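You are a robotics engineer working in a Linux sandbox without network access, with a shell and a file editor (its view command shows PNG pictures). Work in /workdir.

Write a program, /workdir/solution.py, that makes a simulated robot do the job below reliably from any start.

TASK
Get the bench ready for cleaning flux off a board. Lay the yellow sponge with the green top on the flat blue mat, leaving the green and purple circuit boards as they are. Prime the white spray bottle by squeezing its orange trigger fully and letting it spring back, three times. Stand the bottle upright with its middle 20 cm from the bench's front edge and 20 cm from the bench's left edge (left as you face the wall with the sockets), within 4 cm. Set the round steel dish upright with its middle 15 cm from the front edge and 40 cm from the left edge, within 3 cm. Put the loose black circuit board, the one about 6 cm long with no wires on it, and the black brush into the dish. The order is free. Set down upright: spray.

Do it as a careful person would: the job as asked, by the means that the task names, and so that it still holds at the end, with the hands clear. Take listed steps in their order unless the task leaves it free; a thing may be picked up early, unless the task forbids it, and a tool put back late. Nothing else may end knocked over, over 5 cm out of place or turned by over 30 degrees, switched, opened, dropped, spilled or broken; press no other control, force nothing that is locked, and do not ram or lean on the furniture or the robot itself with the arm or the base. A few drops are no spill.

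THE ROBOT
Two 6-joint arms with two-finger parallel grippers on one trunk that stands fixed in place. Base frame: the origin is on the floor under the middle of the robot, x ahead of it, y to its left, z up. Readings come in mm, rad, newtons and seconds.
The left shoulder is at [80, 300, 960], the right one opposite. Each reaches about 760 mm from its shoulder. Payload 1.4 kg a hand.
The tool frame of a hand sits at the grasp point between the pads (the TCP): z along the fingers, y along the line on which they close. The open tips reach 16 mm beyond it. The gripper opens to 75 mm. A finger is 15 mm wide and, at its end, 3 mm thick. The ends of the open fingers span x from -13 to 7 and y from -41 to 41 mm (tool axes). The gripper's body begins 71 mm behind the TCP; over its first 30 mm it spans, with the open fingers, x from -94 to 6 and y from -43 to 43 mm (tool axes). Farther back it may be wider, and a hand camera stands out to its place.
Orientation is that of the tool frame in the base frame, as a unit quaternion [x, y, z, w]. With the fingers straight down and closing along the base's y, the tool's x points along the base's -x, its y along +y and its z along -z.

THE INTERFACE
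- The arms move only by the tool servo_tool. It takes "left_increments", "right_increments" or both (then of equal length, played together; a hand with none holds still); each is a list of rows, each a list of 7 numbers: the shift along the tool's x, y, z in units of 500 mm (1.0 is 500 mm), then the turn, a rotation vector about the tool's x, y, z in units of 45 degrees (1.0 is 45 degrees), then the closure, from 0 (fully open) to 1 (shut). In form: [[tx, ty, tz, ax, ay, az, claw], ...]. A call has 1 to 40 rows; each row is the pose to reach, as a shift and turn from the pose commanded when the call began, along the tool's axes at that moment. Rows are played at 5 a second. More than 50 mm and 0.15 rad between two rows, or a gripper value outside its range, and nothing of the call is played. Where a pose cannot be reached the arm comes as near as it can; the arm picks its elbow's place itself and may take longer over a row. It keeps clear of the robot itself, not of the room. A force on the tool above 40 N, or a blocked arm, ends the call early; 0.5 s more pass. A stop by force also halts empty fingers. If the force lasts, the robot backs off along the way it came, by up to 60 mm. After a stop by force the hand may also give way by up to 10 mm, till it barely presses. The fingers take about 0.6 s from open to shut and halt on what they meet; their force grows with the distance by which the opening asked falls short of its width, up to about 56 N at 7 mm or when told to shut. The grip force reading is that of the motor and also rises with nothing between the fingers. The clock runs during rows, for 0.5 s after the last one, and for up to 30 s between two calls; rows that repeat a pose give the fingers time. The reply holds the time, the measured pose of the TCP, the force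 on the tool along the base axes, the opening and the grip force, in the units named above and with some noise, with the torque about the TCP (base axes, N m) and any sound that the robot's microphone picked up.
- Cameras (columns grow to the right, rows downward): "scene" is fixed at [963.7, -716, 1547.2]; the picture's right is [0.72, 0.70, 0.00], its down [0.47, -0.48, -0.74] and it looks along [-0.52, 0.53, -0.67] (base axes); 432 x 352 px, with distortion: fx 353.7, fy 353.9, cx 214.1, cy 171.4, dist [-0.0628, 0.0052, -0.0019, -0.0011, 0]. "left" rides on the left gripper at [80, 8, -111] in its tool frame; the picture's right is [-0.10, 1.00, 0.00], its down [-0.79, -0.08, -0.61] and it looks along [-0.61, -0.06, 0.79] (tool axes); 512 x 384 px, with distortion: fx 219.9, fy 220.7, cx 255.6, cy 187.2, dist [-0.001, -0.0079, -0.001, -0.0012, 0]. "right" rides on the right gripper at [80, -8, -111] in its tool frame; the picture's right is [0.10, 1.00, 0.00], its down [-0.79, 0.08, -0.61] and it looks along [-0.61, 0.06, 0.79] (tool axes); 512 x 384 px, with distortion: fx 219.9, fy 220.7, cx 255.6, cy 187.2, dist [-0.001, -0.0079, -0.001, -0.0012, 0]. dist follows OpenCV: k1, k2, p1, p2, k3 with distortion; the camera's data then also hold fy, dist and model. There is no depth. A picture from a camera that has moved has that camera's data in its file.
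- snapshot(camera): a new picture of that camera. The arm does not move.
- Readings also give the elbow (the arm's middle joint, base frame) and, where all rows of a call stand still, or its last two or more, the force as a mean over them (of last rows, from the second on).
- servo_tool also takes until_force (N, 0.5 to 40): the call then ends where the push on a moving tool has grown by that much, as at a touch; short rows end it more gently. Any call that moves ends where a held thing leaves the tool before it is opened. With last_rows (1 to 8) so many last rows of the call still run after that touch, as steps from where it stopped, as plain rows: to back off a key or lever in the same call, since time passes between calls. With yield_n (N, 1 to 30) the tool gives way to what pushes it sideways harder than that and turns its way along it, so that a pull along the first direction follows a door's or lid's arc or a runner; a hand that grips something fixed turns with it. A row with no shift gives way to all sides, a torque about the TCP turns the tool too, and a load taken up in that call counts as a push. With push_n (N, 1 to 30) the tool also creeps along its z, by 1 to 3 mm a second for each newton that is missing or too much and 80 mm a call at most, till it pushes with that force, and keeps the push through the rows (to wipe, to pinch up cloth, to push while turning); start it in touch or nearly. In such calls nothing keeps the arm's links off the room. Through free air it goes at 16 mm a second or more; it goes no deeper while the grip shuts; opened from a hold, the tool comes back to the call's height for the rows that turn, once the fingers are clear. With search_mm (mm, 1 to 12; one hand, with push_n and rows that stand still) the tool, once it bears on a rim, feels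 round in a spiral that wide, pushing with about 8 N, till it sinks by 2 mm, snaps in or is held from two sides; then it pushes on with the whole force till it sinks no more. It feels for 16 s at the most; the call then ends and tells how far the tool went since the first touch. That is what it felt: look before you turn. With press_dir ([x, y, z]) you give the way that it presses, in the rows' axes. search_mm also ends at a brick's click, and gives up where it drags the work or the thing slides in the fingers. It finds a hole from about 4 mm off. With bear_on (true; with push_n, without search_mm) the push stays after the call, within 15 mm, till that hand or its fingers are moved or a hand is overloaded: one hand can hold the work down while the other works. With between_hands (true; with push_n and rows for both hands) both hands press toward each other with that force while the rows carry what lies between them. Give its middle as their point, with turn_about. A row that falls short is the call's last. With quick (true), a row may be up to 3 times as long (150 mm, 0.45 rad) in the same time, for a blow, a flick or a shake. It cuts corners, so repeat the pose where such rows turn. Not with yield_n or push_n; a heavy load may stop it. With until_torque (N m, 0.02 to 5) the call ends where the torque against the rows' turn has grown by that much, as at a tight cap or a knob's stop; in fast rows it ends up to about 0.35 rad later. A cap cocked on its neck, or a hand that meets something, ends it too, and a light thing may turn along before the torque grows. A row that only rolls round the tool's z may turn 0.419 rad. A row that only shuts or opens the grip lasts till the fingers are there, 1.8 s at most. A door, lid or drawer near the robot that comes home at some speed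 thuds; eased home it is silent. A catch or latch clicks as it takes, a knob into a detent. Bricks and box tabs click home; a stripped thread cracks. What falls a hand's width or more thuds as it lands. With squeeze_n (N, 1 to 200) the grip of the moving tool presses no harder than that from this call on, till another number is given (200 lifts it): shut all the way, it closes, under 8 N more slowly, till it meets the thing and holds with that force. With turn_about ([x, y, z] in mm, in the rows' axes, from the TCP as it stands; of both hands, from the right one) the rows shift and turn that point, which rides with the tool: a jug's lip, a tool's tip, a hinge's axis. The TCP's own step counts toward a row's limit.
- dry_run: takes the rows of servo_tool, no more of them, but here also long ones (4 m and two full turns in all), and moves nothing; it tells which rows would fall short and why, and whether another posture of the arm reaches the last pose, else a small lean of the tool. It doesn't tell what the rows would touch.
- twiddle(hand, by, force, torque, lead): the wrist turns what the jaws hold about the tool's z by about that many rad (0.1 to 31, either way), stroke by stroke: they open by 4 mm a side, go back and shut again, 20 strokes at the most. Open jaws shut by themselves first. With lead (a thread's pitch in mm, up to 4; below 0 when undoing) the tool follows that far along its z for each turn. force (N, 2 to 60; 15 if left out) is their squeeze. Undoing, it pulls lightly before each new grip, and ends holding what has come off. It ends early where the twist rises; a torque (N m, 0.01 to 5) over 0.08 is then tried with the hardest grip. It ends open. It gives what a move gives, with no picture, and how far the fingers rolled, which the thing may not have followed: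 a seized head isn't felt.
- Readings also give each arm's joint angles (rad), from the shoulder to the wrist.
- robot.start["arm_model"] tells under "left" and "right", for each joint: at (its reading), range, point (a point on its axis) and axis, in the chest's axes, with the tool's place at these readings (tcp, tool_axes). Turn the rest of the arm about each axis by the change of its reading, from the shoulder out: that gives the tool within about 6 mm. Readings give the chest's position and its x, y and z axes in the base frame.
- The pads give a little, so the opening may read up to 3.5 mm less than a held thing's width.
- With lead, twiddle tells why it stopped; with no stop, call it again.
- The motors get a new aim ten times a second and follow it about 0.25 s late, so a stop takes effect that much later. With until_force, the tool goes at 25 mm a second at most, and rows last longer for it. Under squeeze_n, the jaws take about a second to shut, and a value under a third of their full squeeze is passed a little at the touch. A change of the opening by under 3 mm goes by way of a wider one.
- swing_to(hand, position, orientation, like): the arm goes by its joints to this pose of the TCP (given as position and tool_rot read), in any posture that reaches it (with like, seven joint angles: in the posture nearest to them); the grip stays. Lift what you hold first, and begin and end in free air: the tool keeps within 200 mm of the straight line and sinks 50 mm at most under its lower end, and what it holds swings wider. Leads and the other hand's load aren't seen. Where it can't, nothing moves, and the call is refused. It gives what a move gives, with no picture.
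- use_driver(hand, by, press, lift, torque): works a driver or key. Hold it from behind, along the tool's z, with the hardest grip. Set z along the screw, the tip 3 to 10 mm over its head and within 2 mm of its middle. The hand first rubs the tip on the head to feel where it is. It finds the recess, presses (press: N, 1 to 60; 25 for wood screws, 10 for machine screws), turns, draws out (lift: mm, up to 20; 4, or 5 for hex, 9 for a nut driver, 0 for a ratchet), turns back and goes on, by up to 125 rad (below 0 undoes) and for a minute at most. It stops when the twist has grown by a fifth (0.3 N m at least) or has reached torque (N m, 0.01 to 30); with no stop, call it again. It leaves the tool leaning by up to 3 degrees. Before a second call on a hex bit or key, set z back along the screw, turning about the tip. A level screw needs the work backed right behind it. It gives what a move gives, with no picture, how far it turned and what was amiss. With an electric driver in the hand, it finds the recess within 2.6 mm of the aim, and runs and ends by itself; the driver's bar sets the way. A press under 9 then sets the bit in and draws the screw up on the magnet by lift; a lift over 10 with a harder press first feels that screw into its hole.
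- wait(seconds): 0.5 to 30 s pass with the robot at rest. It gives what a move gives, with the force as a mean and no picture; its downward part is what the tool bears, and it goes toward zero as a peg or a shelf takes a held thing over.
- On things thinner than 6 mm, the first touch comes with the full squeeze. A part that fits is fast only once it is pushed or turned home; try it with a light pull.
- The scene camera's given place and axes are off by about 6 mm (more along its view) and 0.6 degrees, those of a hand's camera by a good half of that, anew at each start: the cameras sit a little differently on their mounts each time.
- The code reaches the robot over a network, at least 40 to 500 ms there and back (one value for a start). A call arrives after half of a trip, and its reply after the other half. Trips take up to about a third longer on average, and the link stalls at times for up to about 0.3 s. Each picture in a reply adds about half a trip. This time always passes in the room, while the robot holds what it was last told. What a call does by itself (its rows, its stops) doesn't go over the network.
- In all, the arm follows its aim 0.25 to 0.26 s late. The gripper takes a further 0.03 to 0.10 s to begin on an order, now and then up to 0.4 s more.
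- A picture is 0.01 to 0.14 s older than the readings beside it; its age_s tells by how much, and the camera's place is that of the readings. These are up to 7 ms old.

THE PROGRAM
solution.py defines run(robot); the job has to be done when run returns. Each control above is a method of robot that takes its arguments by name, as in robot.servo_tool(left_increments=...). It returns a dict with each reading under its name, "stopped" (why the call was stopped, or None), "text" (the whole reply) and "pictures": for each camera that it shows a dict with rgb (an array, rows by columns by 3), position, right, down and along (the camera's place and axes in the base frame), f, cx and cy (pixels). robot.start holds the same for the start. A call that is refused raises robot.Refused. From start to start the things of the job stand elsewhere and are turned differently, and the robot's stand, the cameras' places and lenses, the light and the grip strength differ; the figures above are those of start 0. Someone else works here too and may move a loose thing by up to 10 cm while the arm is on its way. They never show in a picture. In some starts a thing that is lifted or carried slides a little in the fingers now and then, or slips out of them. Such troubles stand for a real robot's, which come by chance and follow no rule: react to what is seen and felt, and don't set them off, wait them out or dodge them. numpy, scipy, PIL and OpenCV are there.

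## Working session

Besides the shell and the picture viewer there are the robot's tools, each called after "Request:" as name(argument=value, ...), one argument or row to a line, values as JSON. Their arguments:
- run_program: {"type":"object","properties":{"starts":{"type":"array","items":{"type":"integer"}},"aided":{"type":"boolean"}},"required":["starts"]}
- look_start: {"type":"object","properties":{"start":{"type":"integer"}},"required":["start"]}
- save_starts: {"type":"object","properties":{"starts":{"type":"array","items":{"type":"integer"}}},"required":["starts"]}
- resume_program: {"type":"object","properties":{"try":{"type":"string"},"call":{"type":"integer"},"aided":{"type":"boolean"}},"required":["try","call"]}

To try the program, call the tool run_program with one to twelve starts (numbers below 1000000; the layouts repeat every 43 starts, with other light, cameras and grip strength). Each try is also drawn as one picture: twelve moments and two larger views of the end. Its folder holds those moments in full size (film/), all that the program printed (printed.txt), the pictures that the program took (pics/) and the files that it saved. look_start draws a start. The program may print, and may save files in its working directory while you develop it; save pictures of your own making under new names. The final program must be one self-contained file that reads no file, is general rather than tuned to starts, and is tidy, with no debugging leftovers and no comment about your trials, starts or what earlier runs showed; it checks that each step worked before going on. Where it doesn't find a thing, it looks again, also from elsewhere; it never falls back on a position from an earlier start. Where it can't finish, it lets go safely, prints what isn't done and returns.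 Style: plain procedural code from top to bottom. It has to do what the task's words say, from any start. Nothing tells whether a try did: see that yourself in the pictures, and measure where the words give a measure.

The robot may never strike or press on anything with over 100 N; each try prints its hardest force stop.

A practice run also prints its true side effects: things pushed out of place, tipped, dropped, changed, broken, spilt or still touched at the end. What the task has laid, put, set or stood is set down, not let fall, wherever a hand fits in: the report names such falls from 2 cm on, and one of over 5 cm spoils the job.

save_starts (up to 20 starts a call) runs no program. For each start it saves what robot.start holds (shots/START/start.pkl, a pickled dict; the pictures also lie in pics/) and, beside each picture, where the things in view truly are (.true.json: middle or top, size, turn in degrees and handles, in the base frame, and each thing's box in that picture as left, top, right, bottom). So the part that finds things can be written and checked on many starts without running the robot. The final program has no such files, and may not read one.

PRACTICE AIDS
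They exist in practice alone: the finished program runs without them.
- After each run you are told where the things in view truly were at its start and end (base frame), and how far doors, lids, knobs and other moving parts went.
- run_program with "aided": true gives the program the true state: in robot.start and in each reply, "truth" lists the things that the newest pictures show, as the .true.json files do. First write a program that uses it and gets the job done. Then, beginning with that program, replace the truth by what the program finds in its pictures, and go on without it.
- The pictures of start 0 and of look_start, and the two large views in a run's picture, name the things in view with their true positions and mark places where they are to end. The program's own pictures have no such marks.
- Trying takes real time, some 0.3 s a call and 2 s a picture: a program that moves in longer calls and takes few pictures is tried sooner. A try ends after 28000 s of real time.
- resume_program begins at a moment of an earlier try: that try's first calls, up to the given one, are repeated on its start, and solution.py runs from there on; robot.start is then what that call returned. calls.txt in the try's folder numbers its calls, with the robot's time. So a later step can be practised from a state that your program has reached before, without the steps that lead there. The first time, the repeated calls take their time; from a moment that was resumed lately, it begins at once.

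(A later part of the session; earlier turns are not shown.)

```bash
cd /workdir; grep -h "centre" runs/017*/trace.txt | awk '{printf "%s ", $0; if (NR%3==0) print ""}' | cut -c1-150 | head -24; grep -hE "stopped|False|not seen|blocked|no room|confirm|search" runs/017*/trace.txt | cut -c1-120
```

```text
282 centre [-0.6  4.5 -1.9] 0.10 0.86 287 centre [-1.1  0.9  0.1] 0.02 0.86 293 centre [ 0.4  1.5 -1.8] 0.13 0.88 
298 centre [-0.  -1.2 -0.7] 0.08 0.89 303 centre [-0.4 -2.2  1. ] 0.05 0.88 310 centre [-0.7  3.6  0.2] 0.10 0.88 
314 centre [ 0.1 -0.4 -1.2] 0.07 0.87 340 centre [-0.8 -5.  -1. ] 0.08 0.89 344 centre [ 0.3 -0.3  2.7] 0.00 0.89 
351 centre [-0.2 -5.9 -0.4] 0.07 0.90 356 centre [-0.9  2.  -2.3] 0.07 0.90 359 centre [0.6 3.1 0.8] 0.07 0.90 
362 centre [1.1 2.  0.2] 0.06 0.90 369 centre [ 0.5 -5.6 -1.5] 0.10 0.90 374 centre [ 1.3 -1.2 -3.1] 0.17 0.92 
379 centre [ 3.5  2.1 -2.8] 0.21 0.92 384 centre [ 2.7 -0.1  1.1] 0.21 0.92 277 centre [ 0.8  2.6 -0.9] 0.06 0.87 
280 centre [-1.1 -2.2  0.2] 0.07 0.87 286 centre [ 0.6 -0.8 -2.6] 0.14 0.90 289 centre [ 0.4 -0.3 -1.9] 0.15 0.93 
299 centre [-3.7  6.9 -3.2] 0.17 0.92 305 centre [-3.6 -1.4 -0.5] 0.15 0.92 309 centre [-1.8  0.9 -0.1] 0.14 0.93 
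314 centre [ 3.2 -1.2 -0. ] 0.16 0.92 326 centre [2.4 5.3 0.4] 0.14 0.93 331 centre [2.9 1.  0.7] 0.15 0.94 
336 centre [0.7 1.3 1.1] 0.14 0.93 338 centre [0.7 1.3 0. ] 0.14 0.93 292 centre [-1.1  3.8 -2. ] 0.10 0.94 
295 centre [0.3 0.8 0.7] 0.01 0.92 301 centre [ 3.   6.  -0.6] 0.08 0.91 307 centre [-2.4 -2.6 -3.5] 0.11 0.90 
312 centre [-0.4 -2.  -1.2] 0.10 0.91 316 centre [-0.1 -1.5 -1.9] 0.11 0.92 326 centre [ 1.4  4.  -3.6] 0.14 0.93 
330 centre [ 0.1 -1.8  0.1] 0.06 0.91 289 centre [-2.5  5.5 -0.8] 0.05 0.89 293 centre [-0.4  3.7  1. ] 0.01 0.89 
295 centre [-0.7  0.9  1. ] 0.03 0.90 303 centre [0.6 5.5 0.8] 0.06 0.90 307 centre [-1.3 -3.   0.2] 0.06 0.87 
313 centre [-1.8 -2.7 -0. ] 0.04 0.86 318 centre [-0.1 -0.2 -0.6] 0.08 0.86 328 centre [1.2 4.7 0. ] 0.05 0.87 
332 centre [-0.5  5.1  1.3] 0.04 0.87 335 centre [-1.3  4.3  2.6] 0.01 0.88 340 centre [ 2.4 -2.1  0.6] 0.03 0.87 
275 centre [ 0.2  4.4 -2.7] 0.09 0.88 280 centre [-1.1 -1.7 -2.8] 0.08 0.89 284 centre [-0.3 -2.9 -1.6] 0.09 0.90 
287 centre [-0.1 -1.2 -2. ] 0.10 0.90 297 centre [ 0.4  3.3 -2.3] 0.12 0.92 301 centre [-3.4  0.8 -2.2] 0.18 0.91 
306 centre [ 6.   0.3 -0.3] 0.21 0.92 310 centre [-2.   0.3  2.3] 0.19 0.91 323 centre [4.2 4.9 3.7] 0.10 0.91 
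324 centre [-0.8  3.6  2.4] 0.11 0.90 327 centre [ 0.8 -0.1 -0.2] 0.11 0.93 329 centre [ 0.8 -0.  -0.5] 0.11 0.92 
364 centre [-0.8  4.8  0. ] 0.07 0.94 369 centre [-1.2  1.2  3.9] 0.00 0.93 376 centre [0.4 3.8 1.1] 0.07 0.92 
378 centre [ 0.4 -1.4  2.8] 0.02 0.91 385 centre [ 0.4  5.  -0.3] 0.06 0.92 388 centre [ 0.3 -0.3  1.7] 0.01 0.90 
246 centre [ 0.8  1.7 -2.5] 0.13 0.93 249 centre [-0.2 -0.1 -1.5] 0.10 0.94 252 centre [ 0.9 -2.1 -0.1] 0.07 0.94 
256 centre [-2.1 -0.5 -1.5] 0.12 0.94 265 centre [ 2.1  2.6 -0.5] 0.10 0.95 269 centre [ 0.  -0.2  0. ] 0.10 0.95 
204 stopped: stopped in row 7 (right hand): the arm was blocked; the commanded pose is now the measured one
```

```bash
cd /workdir; ls; wc -l src/* dev/*; cat dev/mk.sh; ls runs | tail -5
```

```text
__pycache__
dev
pics
runs
shots
solution.py
src
start0
      19 src/00_head.py
     123 src/10_kin.py
     237 src/20_move.py
     172 src/30_pic.py
     218 src/40_bench.py
     259 src/50_things.py
     112 src/60_view.py
     270 src/70_plan.py
     227 src/80_do.py
     122 src/90_main.py
    8403 dev/a.png
      49 dev/aid.py
    3826 dev/b.png
     112 dev/base.py
      11 dev/c1.py
    3541 dev/cal1.pkl
      72 dev/cal1.py
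      47 dev/cal2.py
      15 dev/cal3.py
      49 dev/cal4.py
       8 dev/common.py
      12 dev/d1.py
      18 dev/e1.py
      24 dev/e2.py
      29 dev/e3.py
      29 dev/e4.py
      11 dev/e5.py
       6 dev/ed.py
      15 dev/exp_block.py
      11 dev/fake.py
      24 dev/geo.py
      12 dev/hist.py
      37 dev/j1.py
      13 dev/j2.py
      32 dev/j3.py
      22 dev/j4.py
      17 dev/kin0.py
      61 dev/lib.py
   12236 dev/m0.png
   11075 dev/m12.png
   11195 dev/m18.png
   11226 dev/m24.png
   11273 dev/m6.png
       1 dev/mk.sh
      10 dev/mont.py
      15 dev/o1.txt
      15 dev/o2.txt
      11 dev/p1.py
      15 dev/p2.py
      95 dev/plan.py
      14 dev/s1.py
      13 dev/show.py
      40 dev/t.py
      19 dev/t2.py
      26 dev/t3.py
       9 dev/t4.py
      13 dev/t4b.py
       3 dev/tags.py
       1 dev/tr.sh
      16 dev/v1.py
      14 dev/v2.py
      14 dev/v3.py
      12 dev/v4.py
   75626 total
cd /workdir; cat src/[0-9]*.py dev/aid.py "$@" > solution.py; python3 -m py_compile solution.py
017_start12
017_start13
017_start2
017_start24
017_start8
```

```bash
cd /workdir; cat src/00* src/10* src/20*
```

```text
"""Gets the bench ready for cleaning flux off a board. Lengths are in mm and angles in rad, in the base frame."""
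import cv2
import numpy as np
from scipy.ndimage import map_coordinates
from scipy.optimize import least_squares, minimize
from scipy.spatial.transform import Rotation

BENCH = 800.0
MAT_SIZE, MAT_TOP = np.array([260.0, 140.0]), BENCH + 4

# The room that each thing takes, as upright boxes with round corners: place along it, half length, half width, rounding, height.
SHAPES = {"bottle": [(0, 15, 0, 27, 140), (10, 35, 0, 17, 227)], "dish": [(0, 0, 0, 75, 43)], "sponge": [(0, 40, 25, 7, 35)],
          "board": [(0, 26, 14.5, 0, 13)], "brush": [(0, 68, 6, 0, 21)], "green": [(0, 35, 23, 0, 16)], "purple": [(0, 22, 16, 0, 8)]}
MOVABLE = ["bottle", "sponge", "dish", "board", "brush"]
IN_DISH = {"board": 13.0, "brush": 31.0}  # how high above the bench they come to lie in the dish

S = {}  # the robot, its last reply, what it was last told and all that has been measured


# ---------------------------------------------------------------- the arms

SIDE = {"left": -1.0, "right": 1.0}
Q_LOW = np.array([-2.583, -1.536, 0.035, -1.536, 0.035, -2.059])
Q_HIGH = np.array([3.019, 2.059, 3.054, 1.536, 3.107, 2.059])
UPPER_ARM, FOREARM, FOREARM_BEND = 264.0, np.hypot(245.0, 60.0), np.arctan2(60.0, 245.0)
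WRIST = 74.0
TOOL = np.array([44.0, 0.0, 166.3])
DOWN = np.diag([-1.0, 1.0, -1.0])
UP = np.array([0.0, 0.0, 1.0])
OPEN = 75.0
FINGERTIPS = np.array([[6.0, -39.0, 16.0], [6.0, 39.0, 16.0]])
HAND_OUTLINE = [np.array([[6, 37 * s, 16], [6, 41 * s, 16], [8, 60 * s, -55], [8, 63 * s, -74], [-45, 60 * s, -85], [-60, 35 * s, -71]], float)
                for s in (-1, 1)] + [np.array([[8, -60, -68], [8, 60, -68], [-30, 50, -140], [-30, -50, -140]], float)]

# What sets an arm apart from its readings: joint zeros, shift and tilt of its foot, turn and shift of its camera.
ARM_MEAN = np.array([0, 0.022, 0, 0.01, 0, 0, 0, 0, 0, 0, -0.02, 0, 0, 0, 0, 0, 0, 0])
ARM_SPREAD = np.array([0.012, 0.015, 0.015, 0.035, 0.035, 0.04, 8, 6, 4, 0.007, 0.007, 0.007] + [0.005] * 3 + [2.5] * 3)


def turn(axis, angle):
    """Rotation matrix (or a stack of them) about the base's x, y or z."""
    c, s = np.cos(angle), np.sin(angle)
    i, j = (axis + 1) % 3, (axis + 2) % 3
    R = np.zeros(np.shape(angle) + (3, 3))
    R[..., axis, axis], R[..., i, i], R[..., j, j], R[..., i, j], R[..., j, i] = 1, c, c, -s, s
    return R


def spin(vector):
    return Rotation.from_rotvec(vector).as_matrix()


def heading(angle):
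    return turn(2, angle)[..., 0]


def grid(*ranges):
    """All combinations of the given values, as one array for each range."""
    return [values.ravel() for values in np.meshgrid(*ranges, indexing="ij")]


def wrap(angle, period=2 * np.pi):
    return (angle + period / 2) % period - period / 2


def aim(azimuth, tilt, roll=0.0):
    """Tool axes with the fingers leaning from straight down toward the azimuth."""
    return turn(2, azimuth) @ turn(1, -tilt) @ DOWN @ turn(2, roll)


def foot(hand):
    return np.array([60.0, -300.0 * SIDE[hand], 960.0])


def chain(hand, q):
    """TCP, tool axes and points along the arm, for one set of joint angles or for many."""
    q, s = np.asarray(q), SIDE[hand]
    plane = turn(2, s * q[..., 0])
    lower = q[..., 1] + q[..., 2]
    elbow = foot(hand) + 20.0 * plane[..., 0] + UPPER_ARM * (plane @ turn(1, q[..., 1]))[..., 2]
    knuckle = elbow + FOREARM * (plane @ turn(1, lower - FOREARM_BEND))[..., 2]
    link = plane @ turn(1, lower + q[..., 3] - np.pi)
    wrist = knuckle - WRIST * link[..., 2]
    R = link @ turn(0, -s * (q[..., 4] - np.pi / 2)) @ turn(2, -s * q[..., 5]) @ DOWN
    points = [wrist, wrist + 48 * link[..., 0], (wrist + knuckle) / 2] + [knuckle + (elbow - knuckle) * k / 5 for k in range(6)]
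    return wrist + R @ TOOL, R, np.stack(points, -2)


def sag(q):
    """How far the wrist gives under the weight of the hand."""
    bend = np.zeros(np.shape(q))
    bend[..., 3] = -0.01 * np.sin(q[..., 1] + q[..., 2] + q[..., 3] - np.pi)
    return bend


def true_chain(hand, q, arm=None):
    """As chain, with the arm's measured errors put in."""
    arm = S["arm"][hand] if arm is None else arm
    p, R, points = chain(hand, np.asarray(q) + arm[:6] + sag(np.asarray(q)))
    tilt, origin = spin(arm[9:12]), foot(hand)
    return (p - origin) @ tilt.T + origin + arm[6:9], tilt @ R, (points - origin) @ tilt.T + origin + arm[6:9]


def angles(hand, p, R):
    """The inverse of chain, and by how much the arm could still stretch."""
    s = SIDE[hand]
    w = p - foot(hand) - R @ TOOL
    azimuth = np.arctan2(w[..., 1], w[..., 0])
    M = turn(2, -azimuth) @ R @ DOWN
    pitch = np.arctan2(M[..., 0, 2], M[..., 2, 2])
    r, z = np.hypot(w[..., 0], w[..., 1]) - 20.0 + WRIST * np.sin(pitch), w[..., 2] + WRIST * np.cos(pitch)
    span = np.hypot(r, z)
    bend = np.arccos(np.clip((span ** 2 - UPPER_ARM ** 2 - FOREARM ** 2) / (2 * UPPER_ARM * FOREARM), -1, 1))
    shoulder = np.arctan2(r, z) - np.arctan2(FOREARM * np.sin(bend), UPPER_ARM + FOREARM * np.cos(bend))
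    elbow = bend + FOREARM_BEND
    q = [s * azimuth, shoulder, elbow, pitch + np.pi - shoulder - elbow,
         np.pi / 2 + s * np.arcsin(np.clip(M[..., 1, 2], -1, 1)), -s * np.arctan2(M[..., 1, 0], M[..., 1, 1])]
    return np.stack(q, -1), UPPER_ARM + FOREARM - span


def solve(hand, p, R):
    """Joint readings that put the real hand at a pose, and the room that the arm has left there (below 0: none)."""
    arm = S["arm"][hand]
    tilt = spin(arm[9:12])
    q, stretch = angles(hand, foot(hand) + (p - foot(hand) - arm[6:9]) @ tilt, tilt.T @ R)
    q = q - arm[:6] - sag(q)
    return q, np.minimum(stretch, 150 * np.minimum(q - Q_LOW, Q_HIGH - q).min(-1))


def cramped(q):
    """Whether the arm is folded so far that it comes close to itself."""
    return (q[..., 1] < -0.55) | (q[..., 2] > 2.85)


def joints(hand):
    return np.delete(np.array(S["reply"][hand + "_joint angles"], float), 2)


def hand_pose(hand):
    return true_chain(hand, joints(hand))[:2]


# ---------------------------------------------------------------- moving

# By how much each joint trails its command; how much more for each mm of lever; how far it gives for each mm of the bottle's lever.
FRICTION = np.array([2.5, 1.0, 7.0, 3.8, 4.2, 4.6]) * 1e-3
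FRICTION_BY_LEVER = np.array([0, 2.4, 0, 1.9, 3.0, 0]) * 1e-5
GIVE = np.array([0, 6.5, 7.4, 52, 50, 50]) * 1e-5


def hand_balls(width):
    """The hand as balls (x, y, z, radius) in the tool frame."""
    balls = [(x, y, -88, 22) for x in (-12, -44, -76) for y in (-28, 0, 28)]
    balls += [(-44, 0, -125, 36), (82, 0, -115, 19), (45, 0, -125, 12), (10, 0, -135, 12)]
    for s in (-1, 1):
        y = s * width / 2
        balls += [(3, y + 2 * s, 12, 4), (-4, y + 2 * s, 12, 4), (1, y + 3 * s, 2, 5), (-13, y + 3 * s, 2, 5),
                  (-2, y + 3 * s, -11, 8), (-22, y + 3 * s, -12, 8), (-6, y + 7 * s, -30, 12), (-36, y + 7 * s, -29, 12),
                  (-8, y + 11 * s, -58, 18), (-38, y + 9 * s, -55, 18), (-58, y + 9 * s, -45, 13), (-76, y + 9 * s, -62, 20)]
    return np.array(balls, float)


def outside(points, pose, shape):
    """How far points lie outside a rounded box, seen from above."""
    along, half_length, half_width, rounding = shape[:4]
    local = np.abs((points[..., :2] - pose[:2]) @ turn(2, pose[2])[:2, :2] - [along, 0]) - [half_length, half_width]
    return np.linalg.norm(np.maximum(local, 0), axis=-1) + np.minimum(local.max(-1), 0) - rounding


def in_dish(name):
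    things = S["things"]
    return name in IN_DISH and name in things and "dish" in things and np.linalg.norm((things[name] - things["dish"])[:2]) < 58


def contents():
    return [name for name in IN_DISH if in_dish(name)]


def gaps(points, but=None, ground=True):
    """Distance of points from the things, the bench, the tools along its back and the robot's own plate."""
    z = points[..., 2]
    gap = np.maximum(points[..., 0] - 165, z - 915)
    if ground:
        gap = np.minimum(gap, z - BENCH)
    if "bench" in S:
        back = (points[..., :2] - S["bench"][:2]) @ heading(S["bench"][2])[:2]
        gap = np.minimum(gap, np.maximum(435 - back, z - BENCH - 55))
        if "bottle" not in S["seen"]:  # it may stand anywhere
            gap = np.minimum(gap, np.maximum(30 - back, z - BENCH - 227))
    for name, pose in S["things"].items():
        for shape in SHAPES[name] if name != but and not (but == "dish" and in_dish(name)) else []:
            out, up = outside(points, pose, shape), z - BENCH - shape[4] - (IN_DISH[name] if in_dish(name) else 0)
            if name == "dish" and but in IN_DISH:
                out = np.abs(out + 2) - 2
            gap = np.minimum(gap, np.hypot(np.maximum(out, 0), np.maximum(up, 0)) + np.minimum(np.maximum(out, up), 0))
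    return gap


def clearance(hand, q, width=OPEN, at=None):
    """The least distance of arm and hand from everything else; at a thing, its fingers may come down to the bench."""
    p, R, arm = true_chain(hand, q)
    balls = hand_balls(width)
    points = p[..., None, :] + balls[:, :3] @ np.swapaxes(R, -1, -2)
    gap = np.minimum(gaps(points, at, False), points[..., 2] - BENCH + 50.0 * (balls[:, 2] > -40) * (at is not None)) - balls[:, 3]
    return np.minimum(gap.min(-1), gaps(arm).min(-1) - 42)


def route(hand, start, goal, margin):
    """Joint angles to pass through so that the arm keeps clear of things, or None."""
    ends = clearance(hand, np.array([start, goal]))

    def free(a, b):
        q = np.linspace(a, b, int(np.abs(b - a).max() / 0.03) + 2)
        need = np.minimum(ends[0] - 1 + 100 * np.abs(q - start).max(1), ends[1] - 1 + 100 * np.abs(q - goal).max(1))
        return (clearance(hand, q) >= np.minimum(need, margin)).all()

    if free(start, goal):
        return [start, goal]
    rng = np.random.default_rng(0)
    low, high = np.maximum(Q_LOW + 0.05, [-1.3, -0.55, 0.5, -2, 0, -3]), np.minimum(Q_HIGH - 0.05, [1.3, 3, 2.4, 2, 4, 3])
    trees = [[[start]], [[goal]]]
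    for k in range(4000):
        mine, other = trees[k % 2], trees[1 - k % 2]
        branch = mine[rng.integers(len(mine))]
        q = np.clip(branch[-1] + rng.normal(0, rng.choice([0.1, 0.3]), 6), low, high)
        if not free(branch[-1], q):
            continue
        mine.append(branch + [q])
        near = min(other, key=lambda path: np.abs(path[-1] - q).sum())
        if free(q, near[-1]):
            whole = mine[-1] + near[::-1] if k % 2 == 0 else near + mine[-1][::-1]
            way, i = [start], 0
            while i < len(whole) - 1:
                i = next(j for j in range(len(whole) - 1, i, -1) if j == i + 1 or free(whole[i], whole[j]))
                way.append(whole[i])
            return way
    return None


def levers(hand, q, point):
    """The lever that a weight at this point of the tool frame has on each joint."""
    p, R, _ = chain(hand, q + np.vstack([np.zeros(6), 1e-3 * np.eye(6)]))
    z = (p + R @ point)[:, 2]
    return (z[0] - z[1:]) / 1e-3


def friction(hand, q):
    return FRICTION + FRICTION_BY_LEVER * np.abs(levers(hand, q, np.zeros(3)))


def command(hand, eased=False):
    """The joint angles to ask for so that the soft arm comes to its aim; eased, so that it just stays there."""
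    state = S[hand]
    q, lever = state["aim"], levers(hand, state["aim"], state["load at"])
    lead = np.where(eased & (np.abs(lever) > 60), 0.8 * np.sign(lever), state["lead"])
    return q + lead * friction(hand, q) + state["trim"] - state["load"] * GIVE * lever


def follow(hand, path, load=None, pace=49.0, **options):
    """Plays joint angles as rows. The load (in bottles) that the hand bears changes evenly on the way. Tells whether they all ran."""
    state = S[hand]
    loads = np.linspace(state["load"], state["load"] if load is None else load, len(path) + 1)[1:]
    for first in range(0, len(path), 30):
        p0, R0 = state["told"]
        poses = [state["told"]]
        for q, borne in zip(path[first:first + 30], loads[first:]):
            state["trim"] = state["trim"] * (borne / state["load"] if borne < state["load"] else 1.0)
            state.update(lead=np.clip(state["lead"] + 2 * (q - state["aim"]) / friction(hand, q), -1, 1), aim=q, load=borne)
            poses += between(poses[-1], chain(hand, command(hand))[:2], pace, pace / 331)
        if Rotation.from_matrix(poses[-1][1].T @ chain(hand, state["aim"])[1]).magnitude() > 0.15:
            poses += between(poses[-1], chain(hand, command(hand, True))[:2], 49, 0.148)  # far from its command, it counts as blocked
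        rows = [[*(R0.T @ (p - p0) / 500).tolist(), *(Rotation.from_matrix(R0.T @ R).as_rotvec() * 4 / np.pi).tolist(), state["grip"]]
                for p, R in poses[1:41]]
        S["reply"] = S["robot"].servo_tool(**{hand + "_increments": rows}, **options)
        state["told"] = poses[len(rows)]
        if S["reply"]["stopped"]:
            report("stopped:", S["reply"]["stopped"])  # debug
            hanging = state["load"] and "blocked" in S["reply"]["stopped"]
            go_on_from(hand, state["aim"] if hanging else joints(hand))
            state["load"] *= "left the tool" not in S["reply"]["stopped"]
            return False
    return True


def go_on_from(hand, q):
    S[hand].update(aim=q, told=chain(hand, q)[:2], lead=np.zeros(6), trim=np.zeros(6))


def swing(hand, q):
    """Commands a pose close by outright, so that the steps which follow start from a known one."""
    p, R, _ = chain(hand, q)
    try:
        S["reply"] = S["robot"].swing_to(hand=hand, position=p.tolist(), orientation=Rotation.from_matrix(R).as_quat().tolist(),
                                         like=np.insert(q, 2, 0).tolist())
    except S["robot"].Refused:
        q = joints(hand)
    go_on_from(hand, q)


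def between(a, b, step, swing):
    """Poses on the straight way from a to b, without a."""
    twist = Rotation.from_matrix(a[1].T @ b[1]).as_rotvec()
    count = int(max(np.linalg.norm(b[0] - a[0]) / step, np.linalg.norm(twist) / swing)) + 1
    return [(a[0] + (b[0] - a[0]) * k / count, a[1] @ spin(twist * k / count)) for k in range(1, count + 1)]


def aimed(hand):
    return true_chain(hand, S[hand]["aim"])[:2]


def straight(hand, p, R=None, step=20.0, **options):
    """Moves the real hand along a straight line."""
    now = aimed(hand)
    path = [solve(hand, *pose)[0] for pose in between(now, (p, now[1] if R is None else R), step, step / 250)]
    return follow(hand, path + path[-1:], **options)


def joint_path(hand, way, step):
    path = []
    for a, b in zip(way, way[1:]):
        p, R, _ = chain(hand, np.linspace(a, b, 21))
        swing = Rotation.from_matrix(np.swapaxes(R[:-1], 1, 2) @ R[1:]).magnitude()
        count = int(20 * max(np.linalg.norm(np.diff(p, axis=0), axis=1).max(), 330 * swing.max()) / step) + 1
        path += list(np.linspace(a, b, count + 1)[1:]) + [b]
    return path


def travel(hand, q):
    """Takes the empty hand to these joint angles, round whatever stands in the way."""
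    way = route(hand, S[hand]["aim"], q, 45.0) or route(hand, S[hand]["aim"], q, 15.0)
    if way is None:
        return False
    S[hand]["trim"] = np.zeros(6)
    if not follow(hand, joint_path(hand, way, 36.0) + [q]):
        return False
    if np.abs(joints(hand) - q).max() > 0.05:
        swing(hand, q)
    return np.abs(joints(hand) - q).max() < 0.08


def settle(hand, within=1.5, tries=4):
    """Adds to the command until the soft joints have brought the hand where it is aimed."""
    state = S[hand]
    for _ in range(tries):
        (p, R), (wanted_p, wanted_R) = hand_pose(hand), aimed(hand)
        if np.linalg.norm(p - wanted_p) < within and Rotation.from_matrix(R.T @ wanted_R).magnitude() < within / 80:
            break
        off = state["aim"] - joints(hand)
        off *= np.abs(off) > 0.0015
        state["trim"] = np.clip(state["trim"] + np.where(off * state["lead"] < 0, 0.4, 0.75) * off, -0.07, 0.07)
        state["lead"] = np.where(off != 0, np.sign(off), state["lead"])
        follow(hand, [state["aim"]] * 2, pace=6.0)


def set_grip(hand, width, rows=4, **options):
    """Asks for an opening, with the arm at rest, and gives the opening that is reached."""
    S[hand]["grip"] = float(np.clip(1 - width / OPEN, 0, 1))
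    follow(hand, [S[hand]["aim"]] * rows, **options)
    return S["reply"][hand + "_grip_width"]


def park(hand):
    """Folds the arm away to its own side, clear of the bench and of the scene camera's view."""
    s = SIDE[hand]
    q = angles(hand, np.array([200.0, -s * 420, 1060]), aim(-s * 0.7, 0.35))[0]
    return np.abs(joints(hand) - q).max() < 0.05 or travel(hand, q)


def begin(robot):
    S.clear()
    S.update({"robot": robot, "reply": robot.start, "arm": {hand: ARM_MEAN.copy() for hand in SIDE}, "scene": np.zeros(6),
              "eye": np.array(robot.start["pictures"]["scene"]["position"], float), "mount": {}, "things": {}, "seen": set(),
              "seen close": set(), "doubt": set(), "empty": [], "calibrated": False, "squeezes": 0, "misses": [], "detours": {}, "urgent": None})
    for hand in SIDE:
        S[hand] = {"grip": 0.0, "load": 0.0, "load at": np.zeros(3)}
        go_on_from(hand, joints(hand))
        make_view(hand, robot.start["pictures"][hand])
```

```bash
cd /workdir; cat src/30* src/40*
```

```text
# ---------------------------------------------------------------- pictures


def camera_axes(picture):
    u, _, v = np.linalg.svd(np.array([picture["right"], picture["down"], picture["along"]], float).T)
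    return u @ v


def make_view(name, picture):
    """A picture with its lens and its camera's given place; a hand's camera is placed in the tool frame."""
    view = {"name": name, "rgb": picture["rgb"].astype(np.float32), "dist": np.array(picture.get("dist", np.zeros(5)), float),
            "K": np.array([[picture["f"], 0, picture["cx"]], [0, picture.get("fy", picture["f"]), picture["cy"]], [0, 0, 1]])}
    place, axes = np.array(picture["position"], float), camera_axes(picture)
    if name in SIDE:
        if name not in S["mount"]:
            p, R, _ = chain(name, joints(name))
            S["mount"][name] = R.T @ (place - p), R.T @ axes
        R = axes @ S["mount"][name][1].T
        view["q"] = angles(name, place - R @ S["mount"][name][0], R)[0]
        place, axes = S["mount"][name]
    view["given"] = place, axes
    view["place"], view["axes"] = camera_pose(view)
    view["covered"] = robot_in(view)
    return view


def robot_in(view):
    """Which pixels show the robot's own arms and hands."""
    covered = np.zeros(view["rgb"].shape[:2], np.uint8)
    for hand in SIDE:
        p, R, arm = true_chain(hand, view["q"] if hand == view["name"] else joints(hand))
        balls = hand_balls(S["reply"][hand + "_grip_width"])
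        points, radii = np.vstack([p + balls[:, :3] @ R.T, arm]), np.r_[balls[:, 3] + 4, np.full(len(arm), 40)]
        if hand == view["name"]:
            inward = np.array([0, (OPEN - S["reply"][hand + "_grip_width"]) / 2, 0])
            for outline, shift in zip(HAND_OUTLINE, (inward, -inward, 0)):
                cv2.fillPoly(covered, [np.round(project(view, p + (outline + shift) @ R.T)).astype(np.int32)], 1)
            covered = grown(covered, 13).astype(np.uint8)
            continue
        depths = (points - view["place"]) @ view["axes"][:, 2]
        for pixel, radius, depth in zip(np.round(project(view, points)).astype(int), radii, depths):
            if depth > radius:
                cv2.circle(covered, tuple(pixel.tolist()), int(view["K"][0, 0] * radius / depth) + 1, 1, -1)
    return covered > 0


def look(name):
    return make_view(name, S["robot"].snapshot(camera=name)["pictures"][name])


def camera_pose(view, error=None):
    place, axes = view["given"]
    if view["name"] == "scene":
        error = S["scene"] if error is None else error
        return place + axes @ error[3:], axes @ spin(error[:3])
    error = S["arm"][view["name"]] if error is None else error
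    p, R, _ = true_chain(view["name"], view["q"], error)
    return p + R @ (place + error[15:18]), R @ axes @ spin(error[12:15])


def project(view, points):
    """Pixels of points in space; what lies behind the camera comes out far outside the picture."""
    X = (np.asarray(points, float) - view["place"]) @ view["axes"]
    depth = np.maximum(X[..., 2], 1e-3)
    x, y = X[..., 0] / depth, X[..., 1] / depth
    k1, k2, p1, p2, k3 = view["dist"]
    r2 = np.minimum(x * x + y * y, 2.5)
    gain = 1 + k1 * r2 + k2 * r2 ** 2 + k3 * r2 ** 3
    tame = x * x + y * y < 2.5
    u = x * gain + tame * (2 * p1 * x * y + p2 * (r2 + 2 * x * x))
    v = y * gain + tame * (p1 * (r2 + 2 * y * y) + 2 * p2 * x * y)
    K = view["K"]
    return np.clip(np.stack([K[0, 0] * u + K[0, 2], K[1, 1] * v + K[1, 2]], -1), -9999, 9999)


def rays(view, pixels):
    """Lines of sight of pixels, in the camera's axes, with depth 1."""
    flat = cv2.undistortPoints(np.asarray(pixels, float).reshape(-1, 1, 2), view["K"], view["dist"]).reshape(-1, 2)
    return np.c_[flat, np.ones(len(flat))]


def on_level(view, pixels, z):
    d = rays(view, pixels) @ view["axes"].T
    return view["place"] + d * ((z - view["place"][2]) / np.minimum(d[:, 2], -1e-3))[:, None]


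def sample(image, pixels):
    at = [pixels[..., 1], pixels[..., 0]]
    if image.ndim == 2:
        return map_coordinates(image, at, order=1, mode="nearest")
    return np.stack([map_coordinates(image[..., k], at, order=1, mode="nearest") for k in range(3)], -1)


def in_sight(view, pixels):
    """Which pixels lie in the picture and are not covered."""
    rows, columns = view["rgb"].shape[:2]
    u, v = np.round(pixels[..., 0]).astype(int), np.round(pixels[..., 1]).astype(int)
    inside = (u >= 1) & (u < columns - 1) & (v >= 1) & (v < rows - 1)
    return inside & ~view["covered"][np.clip(v, 0, rows - 1), np.clip(u, 0, columns - 1)]


def top_view(view, z, low, high, step):
    """The picture laid on a level plane: colours, which of them are seen, and each one's place. Rows run along x."""
    x, y = np.meshgrid(np.arange(low[0], high[0], step), np.arange(low[1], high[1], step), indexing="ij")
    places = np.stack([x, y, np.full(x.shape, z)], -1)
    pixels = project(view, places)
    return sample(view["rgb"], pixels), in_sight(view, pixels), places


def blobs(mask, least):
    """The connected parts of a mask, the largest first."""
    count, labels, stats, _ = cv2.connectedComponentsWithStats(mask.astype(np.uint8))
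    order = 1 + np.argsort(-stats[1:, 4])
    return [labels == k for k in order if stats[k, 4] >= least]


def opened(mask, size):
    return cv2.morphologyEx(mask.astype(np.uint8), cv2.MORPH_OPEN, np.ones((size, size), np.uint8)) > 0


def closed(mask, size):
    return cv2.morphologyEx(mask.astype(np.uint8), cv2.MORPH_CLOSE, np.ones((size, size), np.uint8)) > 0


def grown(mask, size):
    return cv2.dilate(mask.astype(np.uint8), np.ones((size, size), np.uint8)) > 0


def box_of(points):
    """Middle and direction (x, y, yaw) of the smallest rectangle round points, and its length and width."""
    (x, y), (a, b), angle = cv2.minAreaRect(np.ascontiguousarray(points[:, :2], np.float32))
    yaw = np.radians(angle) + (np.pi / 2 if b > a else 0)
    return np.array([x, y, wrap(yaw, np.pi)]), max(a, b), min(a, b)


def corners(pose, size, z):
    signs = np.array([[1, 1], [-1, 1], [-1, -1], [1, -1]])
    return np.c_[pose[:2] + (signs * size / 2) @ turn(2, pose[2])[:2, :2].T, np.full(4, z)]


def edge_points(view, image, a, b, inner, reach, count=12):
    """Pixels near the line from a to b where the image brightens most sharply on the way out from the inner point."""
    line = np.linspace(a, b, count + 2)[1:-1]
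    along = (b - a) / np.linalg.norm(b - a)
    outward = np.cross(along, UP) * np.sign(np.cross(along, UP) @ (a - inner))
    middle = project(view, line)
    tangent = project(view, line + along) - middle
    normal = tangent[:, ::-1] * [1, -1] / (np.linalg.norm(tangent, axis=1)[:, None] + 1e-9)
    normal *= np.sign((normal * (project(view, line + outward) - middle)).sum(1))[:, None]
    steps = np.arange(-reach - 1.5, reach + 1.6, 0.25)
    across = middle[:, None] + steps[:, None] * normal[:, None]
    slope = 4 * np.gradient(sample(image, across), axis=1)
    found = []
    for k in np.flatnonzero(in_sight(view, across).all(1)):
        j = slope[k].argmax()
        if 6 <= j < len(steps) - 6 and slope[k, j] > 6:
            weight = np.maximum(slope[k, j - 5:j + 6] - 0.4 * slope[k, j], 0)
            found.append(weight @ across[k, j - 5:j + 6] / weight.sum())
    return np.reshape(found, (-1, 2))


def hue_of(rgb):
    """Hue (degrees), saturation and brightness."""
    hsv = cv2.cvtColor(np.ascontiguousarray(rgb, np.float32), cv2.COLOR_RGB2HSV)
    return hsv[..., 0], hsv[..., 1], hsv[..., 2]


def mat_blue(rgb):
    hue, saturation, value = hue_of(rgb)
    return (hue > 180) & (hue < 228) & (saturation > 0.16) & (value > 45)


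# ---------------------------------------------------------------- the bench, the mat and the arms' errors


def find_mat(view):
    """The mat's middle and direction, or None."""
    rgb, seen, places = top_view(view, MAT_TOP, (250, -600), (1000, 600), 2.0)
    for blob in blobs(opened(mat_blue(rgb) & seen, 5), 3000):
        pose, length, width = box_of(places[blob])
        if abs(length - MAT_SIZE[0]) < 25 and abs(width - MAT_SIZE[1]) < 25:
            return pose
    return None


def rim_strength(view, places, outward):
    """How much places look like the bench's dark rim, and which of them are seen."""
    gray = np.log(view["rgb"].mean(2) + 10)
    inside, on, outside = [sample(gray, project(view, places + k * outward)) for k in (-7, 0, 7)]
    sharp = np.abs(inside + outside - 2 * on) + 0.5 * np.abs(inside - outside)
    seen = in_sight(view, project(view, places))
    return np.minimum(sharp * (inside > on), 0.35) * seen, seen


def find_front(view, mat):
    """A point on the bench's front edge, just left of the mat, and the direction toward the bench's back; or None."""
    best, found = 0.1, None
    for yaw in np.radians(np.arange(-12, 12.1, 0.5)):
        back, left = heading(yaw), heading(yaw + np.pi / 2)
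        starts = np.r_[mat[:2], BENCH] + 150 * left - np.arange(100, mat[0] - 200, 2.0)[:, None] * back
        strength, seen = rim_strength(view, starts[:, None] - np.linspace(0, 750, 90)[:, None] * left, -back)
        score = strength.sum(1) / np.maximum(seen.sum(1), 45)
        if score.max() > best:
            best, found = score.max(), np.r_[starts[score.argmax(), :2], yaw]
    return found


def find_corner(views):
    """Where the front edge ends and a second edge runs back from it, in all views together; or None."""
    back, left = heading(S["bench"][2]), heading(S["bench"][2] + np.pi / 2)
    starts = on_bench(0, 100) + np.arange(0, 700, 2.0)[:, None] * left
    front = np.sum([rim_strength(view, starts, -back) for view in views], 0)
    front = front[0] / np.maximum(front[1], 1)
    side = np.sum([rim_strength(view, starts[:, None] + np.linspace(5, 400, 60)[:, None] * back, left) for view in views], (0, 3))
    side = side[0] / np.maximum(side[1], 60)
    score = [side[k] * (front[k - 30:k].mean() - front[k:k + 30].mean()) for k in range(30, len(starts) - 30)]
    return np.r_[starts[30 + np.argmax(score), :2], S["bench"][2]] if max(score) > 0.005 else None


def on_bench(from_front, from_left, bench=None):
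    bench = S["bench"] if bench is None else bench
    return np.r_[bench[:2], BENCH] + from_front * heading(bench[2]) + from_left * heading(bench[2] - np.pi / 2)


def guide_lines(mat, bench, eye):
    """The mat's four edges as they stand out against the bench from the eye, and the bench's front and left edge."""
    a = corners(mat, MAT_SIZE, MAT_TOP)
    lines = np.stack([a, np.roll(a, -1, 0)], 1)
    middles = lines.mean(1)
    lines[((middles - a.mean(0)) * (eye - middles))[:, :2].sum(1) > 0, :, 2] = BENCH + 1
    ends = [on_bench(0, 1000, bench), on_bench(0, 0, bench), on_bench(450, 0, bench)]
    return np.concatenate([lines, [ends[:2], ends[1:]]])


def trace_guides(view, reach):
    """For each guide line, the lines of sight to points on it."""
    smooth = cv2.GaussianBlur(view["rgb"], (0, 0), 0.6)
    lines = guide_lines(S["mat"], S["bench"], view["place"])
    inner = np.r_[S["mat"][:2], BENCH]
    found = [edge_points(view, smooth[..., 0], a, b, inner, reach) for a, b in lines[:4]]
    found += [edge_points(view, -smooth.mean(2), a, b, inner, reach, 24) for a, b in lines[4:]]
    return [rays(view, pixels) if len(pixels) >= 3 else np.zeros((0, 3)) for pixels in found]


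def find_fingertips(views):
    """Lines of sight to the two open fingertips, which stay dark in all pictures of a hand's camera."""
    bright = np.sort([view["rgb"].mean(2) for view in views], 0)[-2:].mean(0)
    rows, columns = bright.shape
    band = bright[int(0.36 * rows):int(0.55 * rows), int(0.3 * columns):int(0.7 * columns)]
    level = 0.55 * np.percentile(band, 8) + 0.45 * np.percentile(band, 60)
    place, axes = views[0]["given"]
    own = dict(views[0], place=place, axes=axes)
    tips = []
    for u, v in np.round(project(own, FINGERTIPS)).astype(int):
        patch = cv2.resize(bright[v - 12:v + 12, u - 12:u + 12], None, fx=4, fy=4, interpolation=cv2.INTER_LINEAR)
        dark = blobs(patch < level, 100)
        if not dark:
            tips.append([u, v])
            continue
        row, column = np.nonzero(dark[0])
        tips.append([u - 12.375 + column[row < row.min() + 8].mean() / 4, v - 12.5 + row.min() / 4])
    return rays(own, tips)


def adjust(views, tips, misfit):
    """Finds the errors of arms and cameras and the places of mat and bench that fit all views best."""
    start = np.concatenate([S["arm"]["left"], S["arm"]["right"], S["scene"], S["mat"], S["bench"]])
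    mean = np.concatenate([ARM_MEAN, ARM_MEAN, np.zeros(6), S["mat"], S["bench"]])
    spread = np.concatenate([ARM_SPREAD, ARM_SPREAD, [0.007] * 3 + [3, 3, 6], [30, 30, 0.1] * 2])
    part = {"left": slice(0, 18), "right": slice(18, 36), "scene": slice(36, 42)}
    known = {}

    def residuals(scaled):
        x = mean + scaled * spread
        out = []
        for k, view in enumerate(views):
            error = x[part[view["name"]]]
            key = (k, error.tobytes(), x[42:].tobytes())
            if key not in known:
                off = misfit(view, *camera_pose(view, error), x[42:45], x[45:48])
                known[key] = off / (1 + off ** 2) ** 0.3
            out.append(known[key])
        for hand, sight in tips.items():
            error, (place, axes) = x[part[hand]], S["mount"][hand]
            X = (FINGERTIPS - place - error[15:18]) @ axes @ spin(error[12:15])
            out.append(500 * (X / X[:, 2:] - sight)[:, :2].ravel())
        return np.concatenate(out + [scaled])

    x = mean + spread * least_squares(residuals, (start - mean) / spread, ftol=1e-4, max_nfev=20).x
    S["arm"], S["scene"], S["mat"], S["bench"] = {"left": x[:18], "right": x[18:36]}, x[36:42], x[42:45], x[45:48]
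    for view in views:
        view["place"], view["axes"] = camera_pose(view)


def guide_misfit(view, place, axes, mat, bench):
    """How far (pixels) the traced points lie from their guide lines."""
    lines = guide_lines(mat, bench, view["place"])
    normals = np.cross(lines[:, 0] - place, lines[:, 1] - place) @ axes
    normals *= view["K"][0, 0] / np.hypot(normals[:, 0], normals[:, 1])[:, None]
    return np.concatenate([sights @ normal for sights, normal in zip(view["guides"], normals)])


def patch_misfit(view, place, axes, mat, bench):
    """How far (in steps of 4 pixels) the outline of the blue patch lies from that of the mat."""
    X = (corners(mat, MAT_SIZE, MAT_TOP) - place) @ axes
    ways = turn(2, np.arange(4) * np.pi / 4)[:, :2, 0].T
    wanted, found = X[:, :2] / X[:, 2:] @ ways, view["patch"][:, :2] @ ways
    return np.r_[wanted.max(0) - found.max(0), wanted.min(0) - found.min(0)] * view["K"][0, 0] / 4


def calibrate(scene, views):
    """Fits the errors of arms and cameras to views of the mat and the bench's edges. Tells whether that worked."""
    tips = {hand: find_fingertips([view for view in views if view["name"] == hand]) for hand in SIDE}
    views = [scene] + views
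    whole = []
    for view in views:
        view["place"], view["axes"] = camera_pose(view)
        outline = project(view, corners(S["mat"], MAT_SIZE, MAT_TOP))
        near = cv2.fillPoly(np.zeros(view["rgb"].shape[:2], np.uint8), [np.round(outline).astype(np.int32)], 1) > 0
        parts = [blob for blob in blobs(opened(mat_blue(view["rgb"]), 3), near.sum() / 3) if (blob & near).any()]
        if parts and in_sight(view, outline).all():
            view["patch"] = rays(view, np.argwhere(parts[0])[:, ::-1])
            whole.append(view)
    adjust(whole, tips, patch_misfit)
    for reach, edges in ((8, 5), (4, 5), (3, 6)):
        if edges == 6:
            corner = find_corner(views)
            if corner is None:
                return False
            S["bench"] = corner
        for view in views:
            view["place"], view["axes"] = camera_pose(view)
            view["guides"] = trace_guides(view, min(reach, 4) if view is scene else reach)[:edges]
        adjust(views, tips, guide_misfit)
    for hand in SIDE:
        off = np.concatenate([guide_misfit(v, v["place"], v["axes"], S["mat"], S["bench"]) for v in views if v["name"] == hand])
        report("calibration", hand, len(off), np.median(np.abs(off)).round(2), np.percentile(np.abs(off), 90).round(2))  # debug
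        if len(off) < 120 or np.median(np.abs(off)) > 0.8:
            return False
    return True


def survey_poses(hand, blank, seed):
    """Joint angles, far apart from each other, from which the hand's camera sees the whole mat or the bench's front."""
    rng = np.random.default_rng(seed)
    mat = corners(S["mat"], MAT_SIZE + 10, MAT_TOP)
    front = np.array([on_bench(0, k) for k in ((-230, -100, 30) if hand == "left" else (400, 550, 700))])
    pools = [[], []]
    for _ in range(6000):
        p = rng.uniform([230, foot(hand)[1] - 330, 870], [680, foot(hand)[1] + 200 + 130 * (hand == "right"), 1050])
        R = aim(rng.uniform(-1.2, 1.2), rng.uniform(-0.1, 1.1), rng.uniform(-1.3, 1.3))
        q, room = solve(hand, p, R)
        if room < 10 or R[2, 2] > -0.4 or cramped(q):
            continue
        view = dict(blank, q=q)
        view["place"], view["axes"] = camera_pose(view)
        for pool, marks in zip(pools, (mat, front)):
            X = (marks - view["place"]) @ view["axes"]
            u, v = X[:, 0] / np.maximum(X[:, 2], 1), X[:, 1] / np.maximum(X[:, 2], 1)
            framed = (X[:, 2] > 50) & (X[:, 2] < 600) & (np.abs(u) < 1.0) & (v > -0.72) & (v < -0.2 + 0.7 * np.maximum(np.abs(u) - 0.3, 0))
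            if framed.all() and len(pool) < 60 and clearance(hand, q) > 45 and not hidden(view["place"], marks):
                pool.append(q)
    chosen = []
    for pool, count in zip(pools, (5, 3)):
        for _ in range(min(count, len(pool))):
            chosen.append(max(pool, key=lambda q: min([np.abs(q - other).sum() for other in chosen], default=q[1])))
    return sorted(chosen, key=lambda q: q[5])


def hidden(eye, marks):
    """Whether the bottle stands between the eye and any of the marks."""
    if "bottle" not in S["things"]:
        return False
    way = np.linspace(eye, np.vstack([marks, marks.mean(0)]), 40).reshape(-1, 3)
    return ((np.linalg.norm(way[:, :2] - S["things"]["bottle"][:2], axis=1) < 60) & (way[:, 2] < BENCH + 235)).any()


def survey(seed):
    """Both hands look at the mat and the bench's edges, and the errors of arms and cameras are fitted to that."""
    views = []
    for hand in SIDE:
        own = [look(hand)]
        for q in survey_poses(hand, own[0], seed):
            if travel(hand, q):
                own.append(look(hand))
        park(hand)
        views += own
    return calibrate(look("scene"), views)
```

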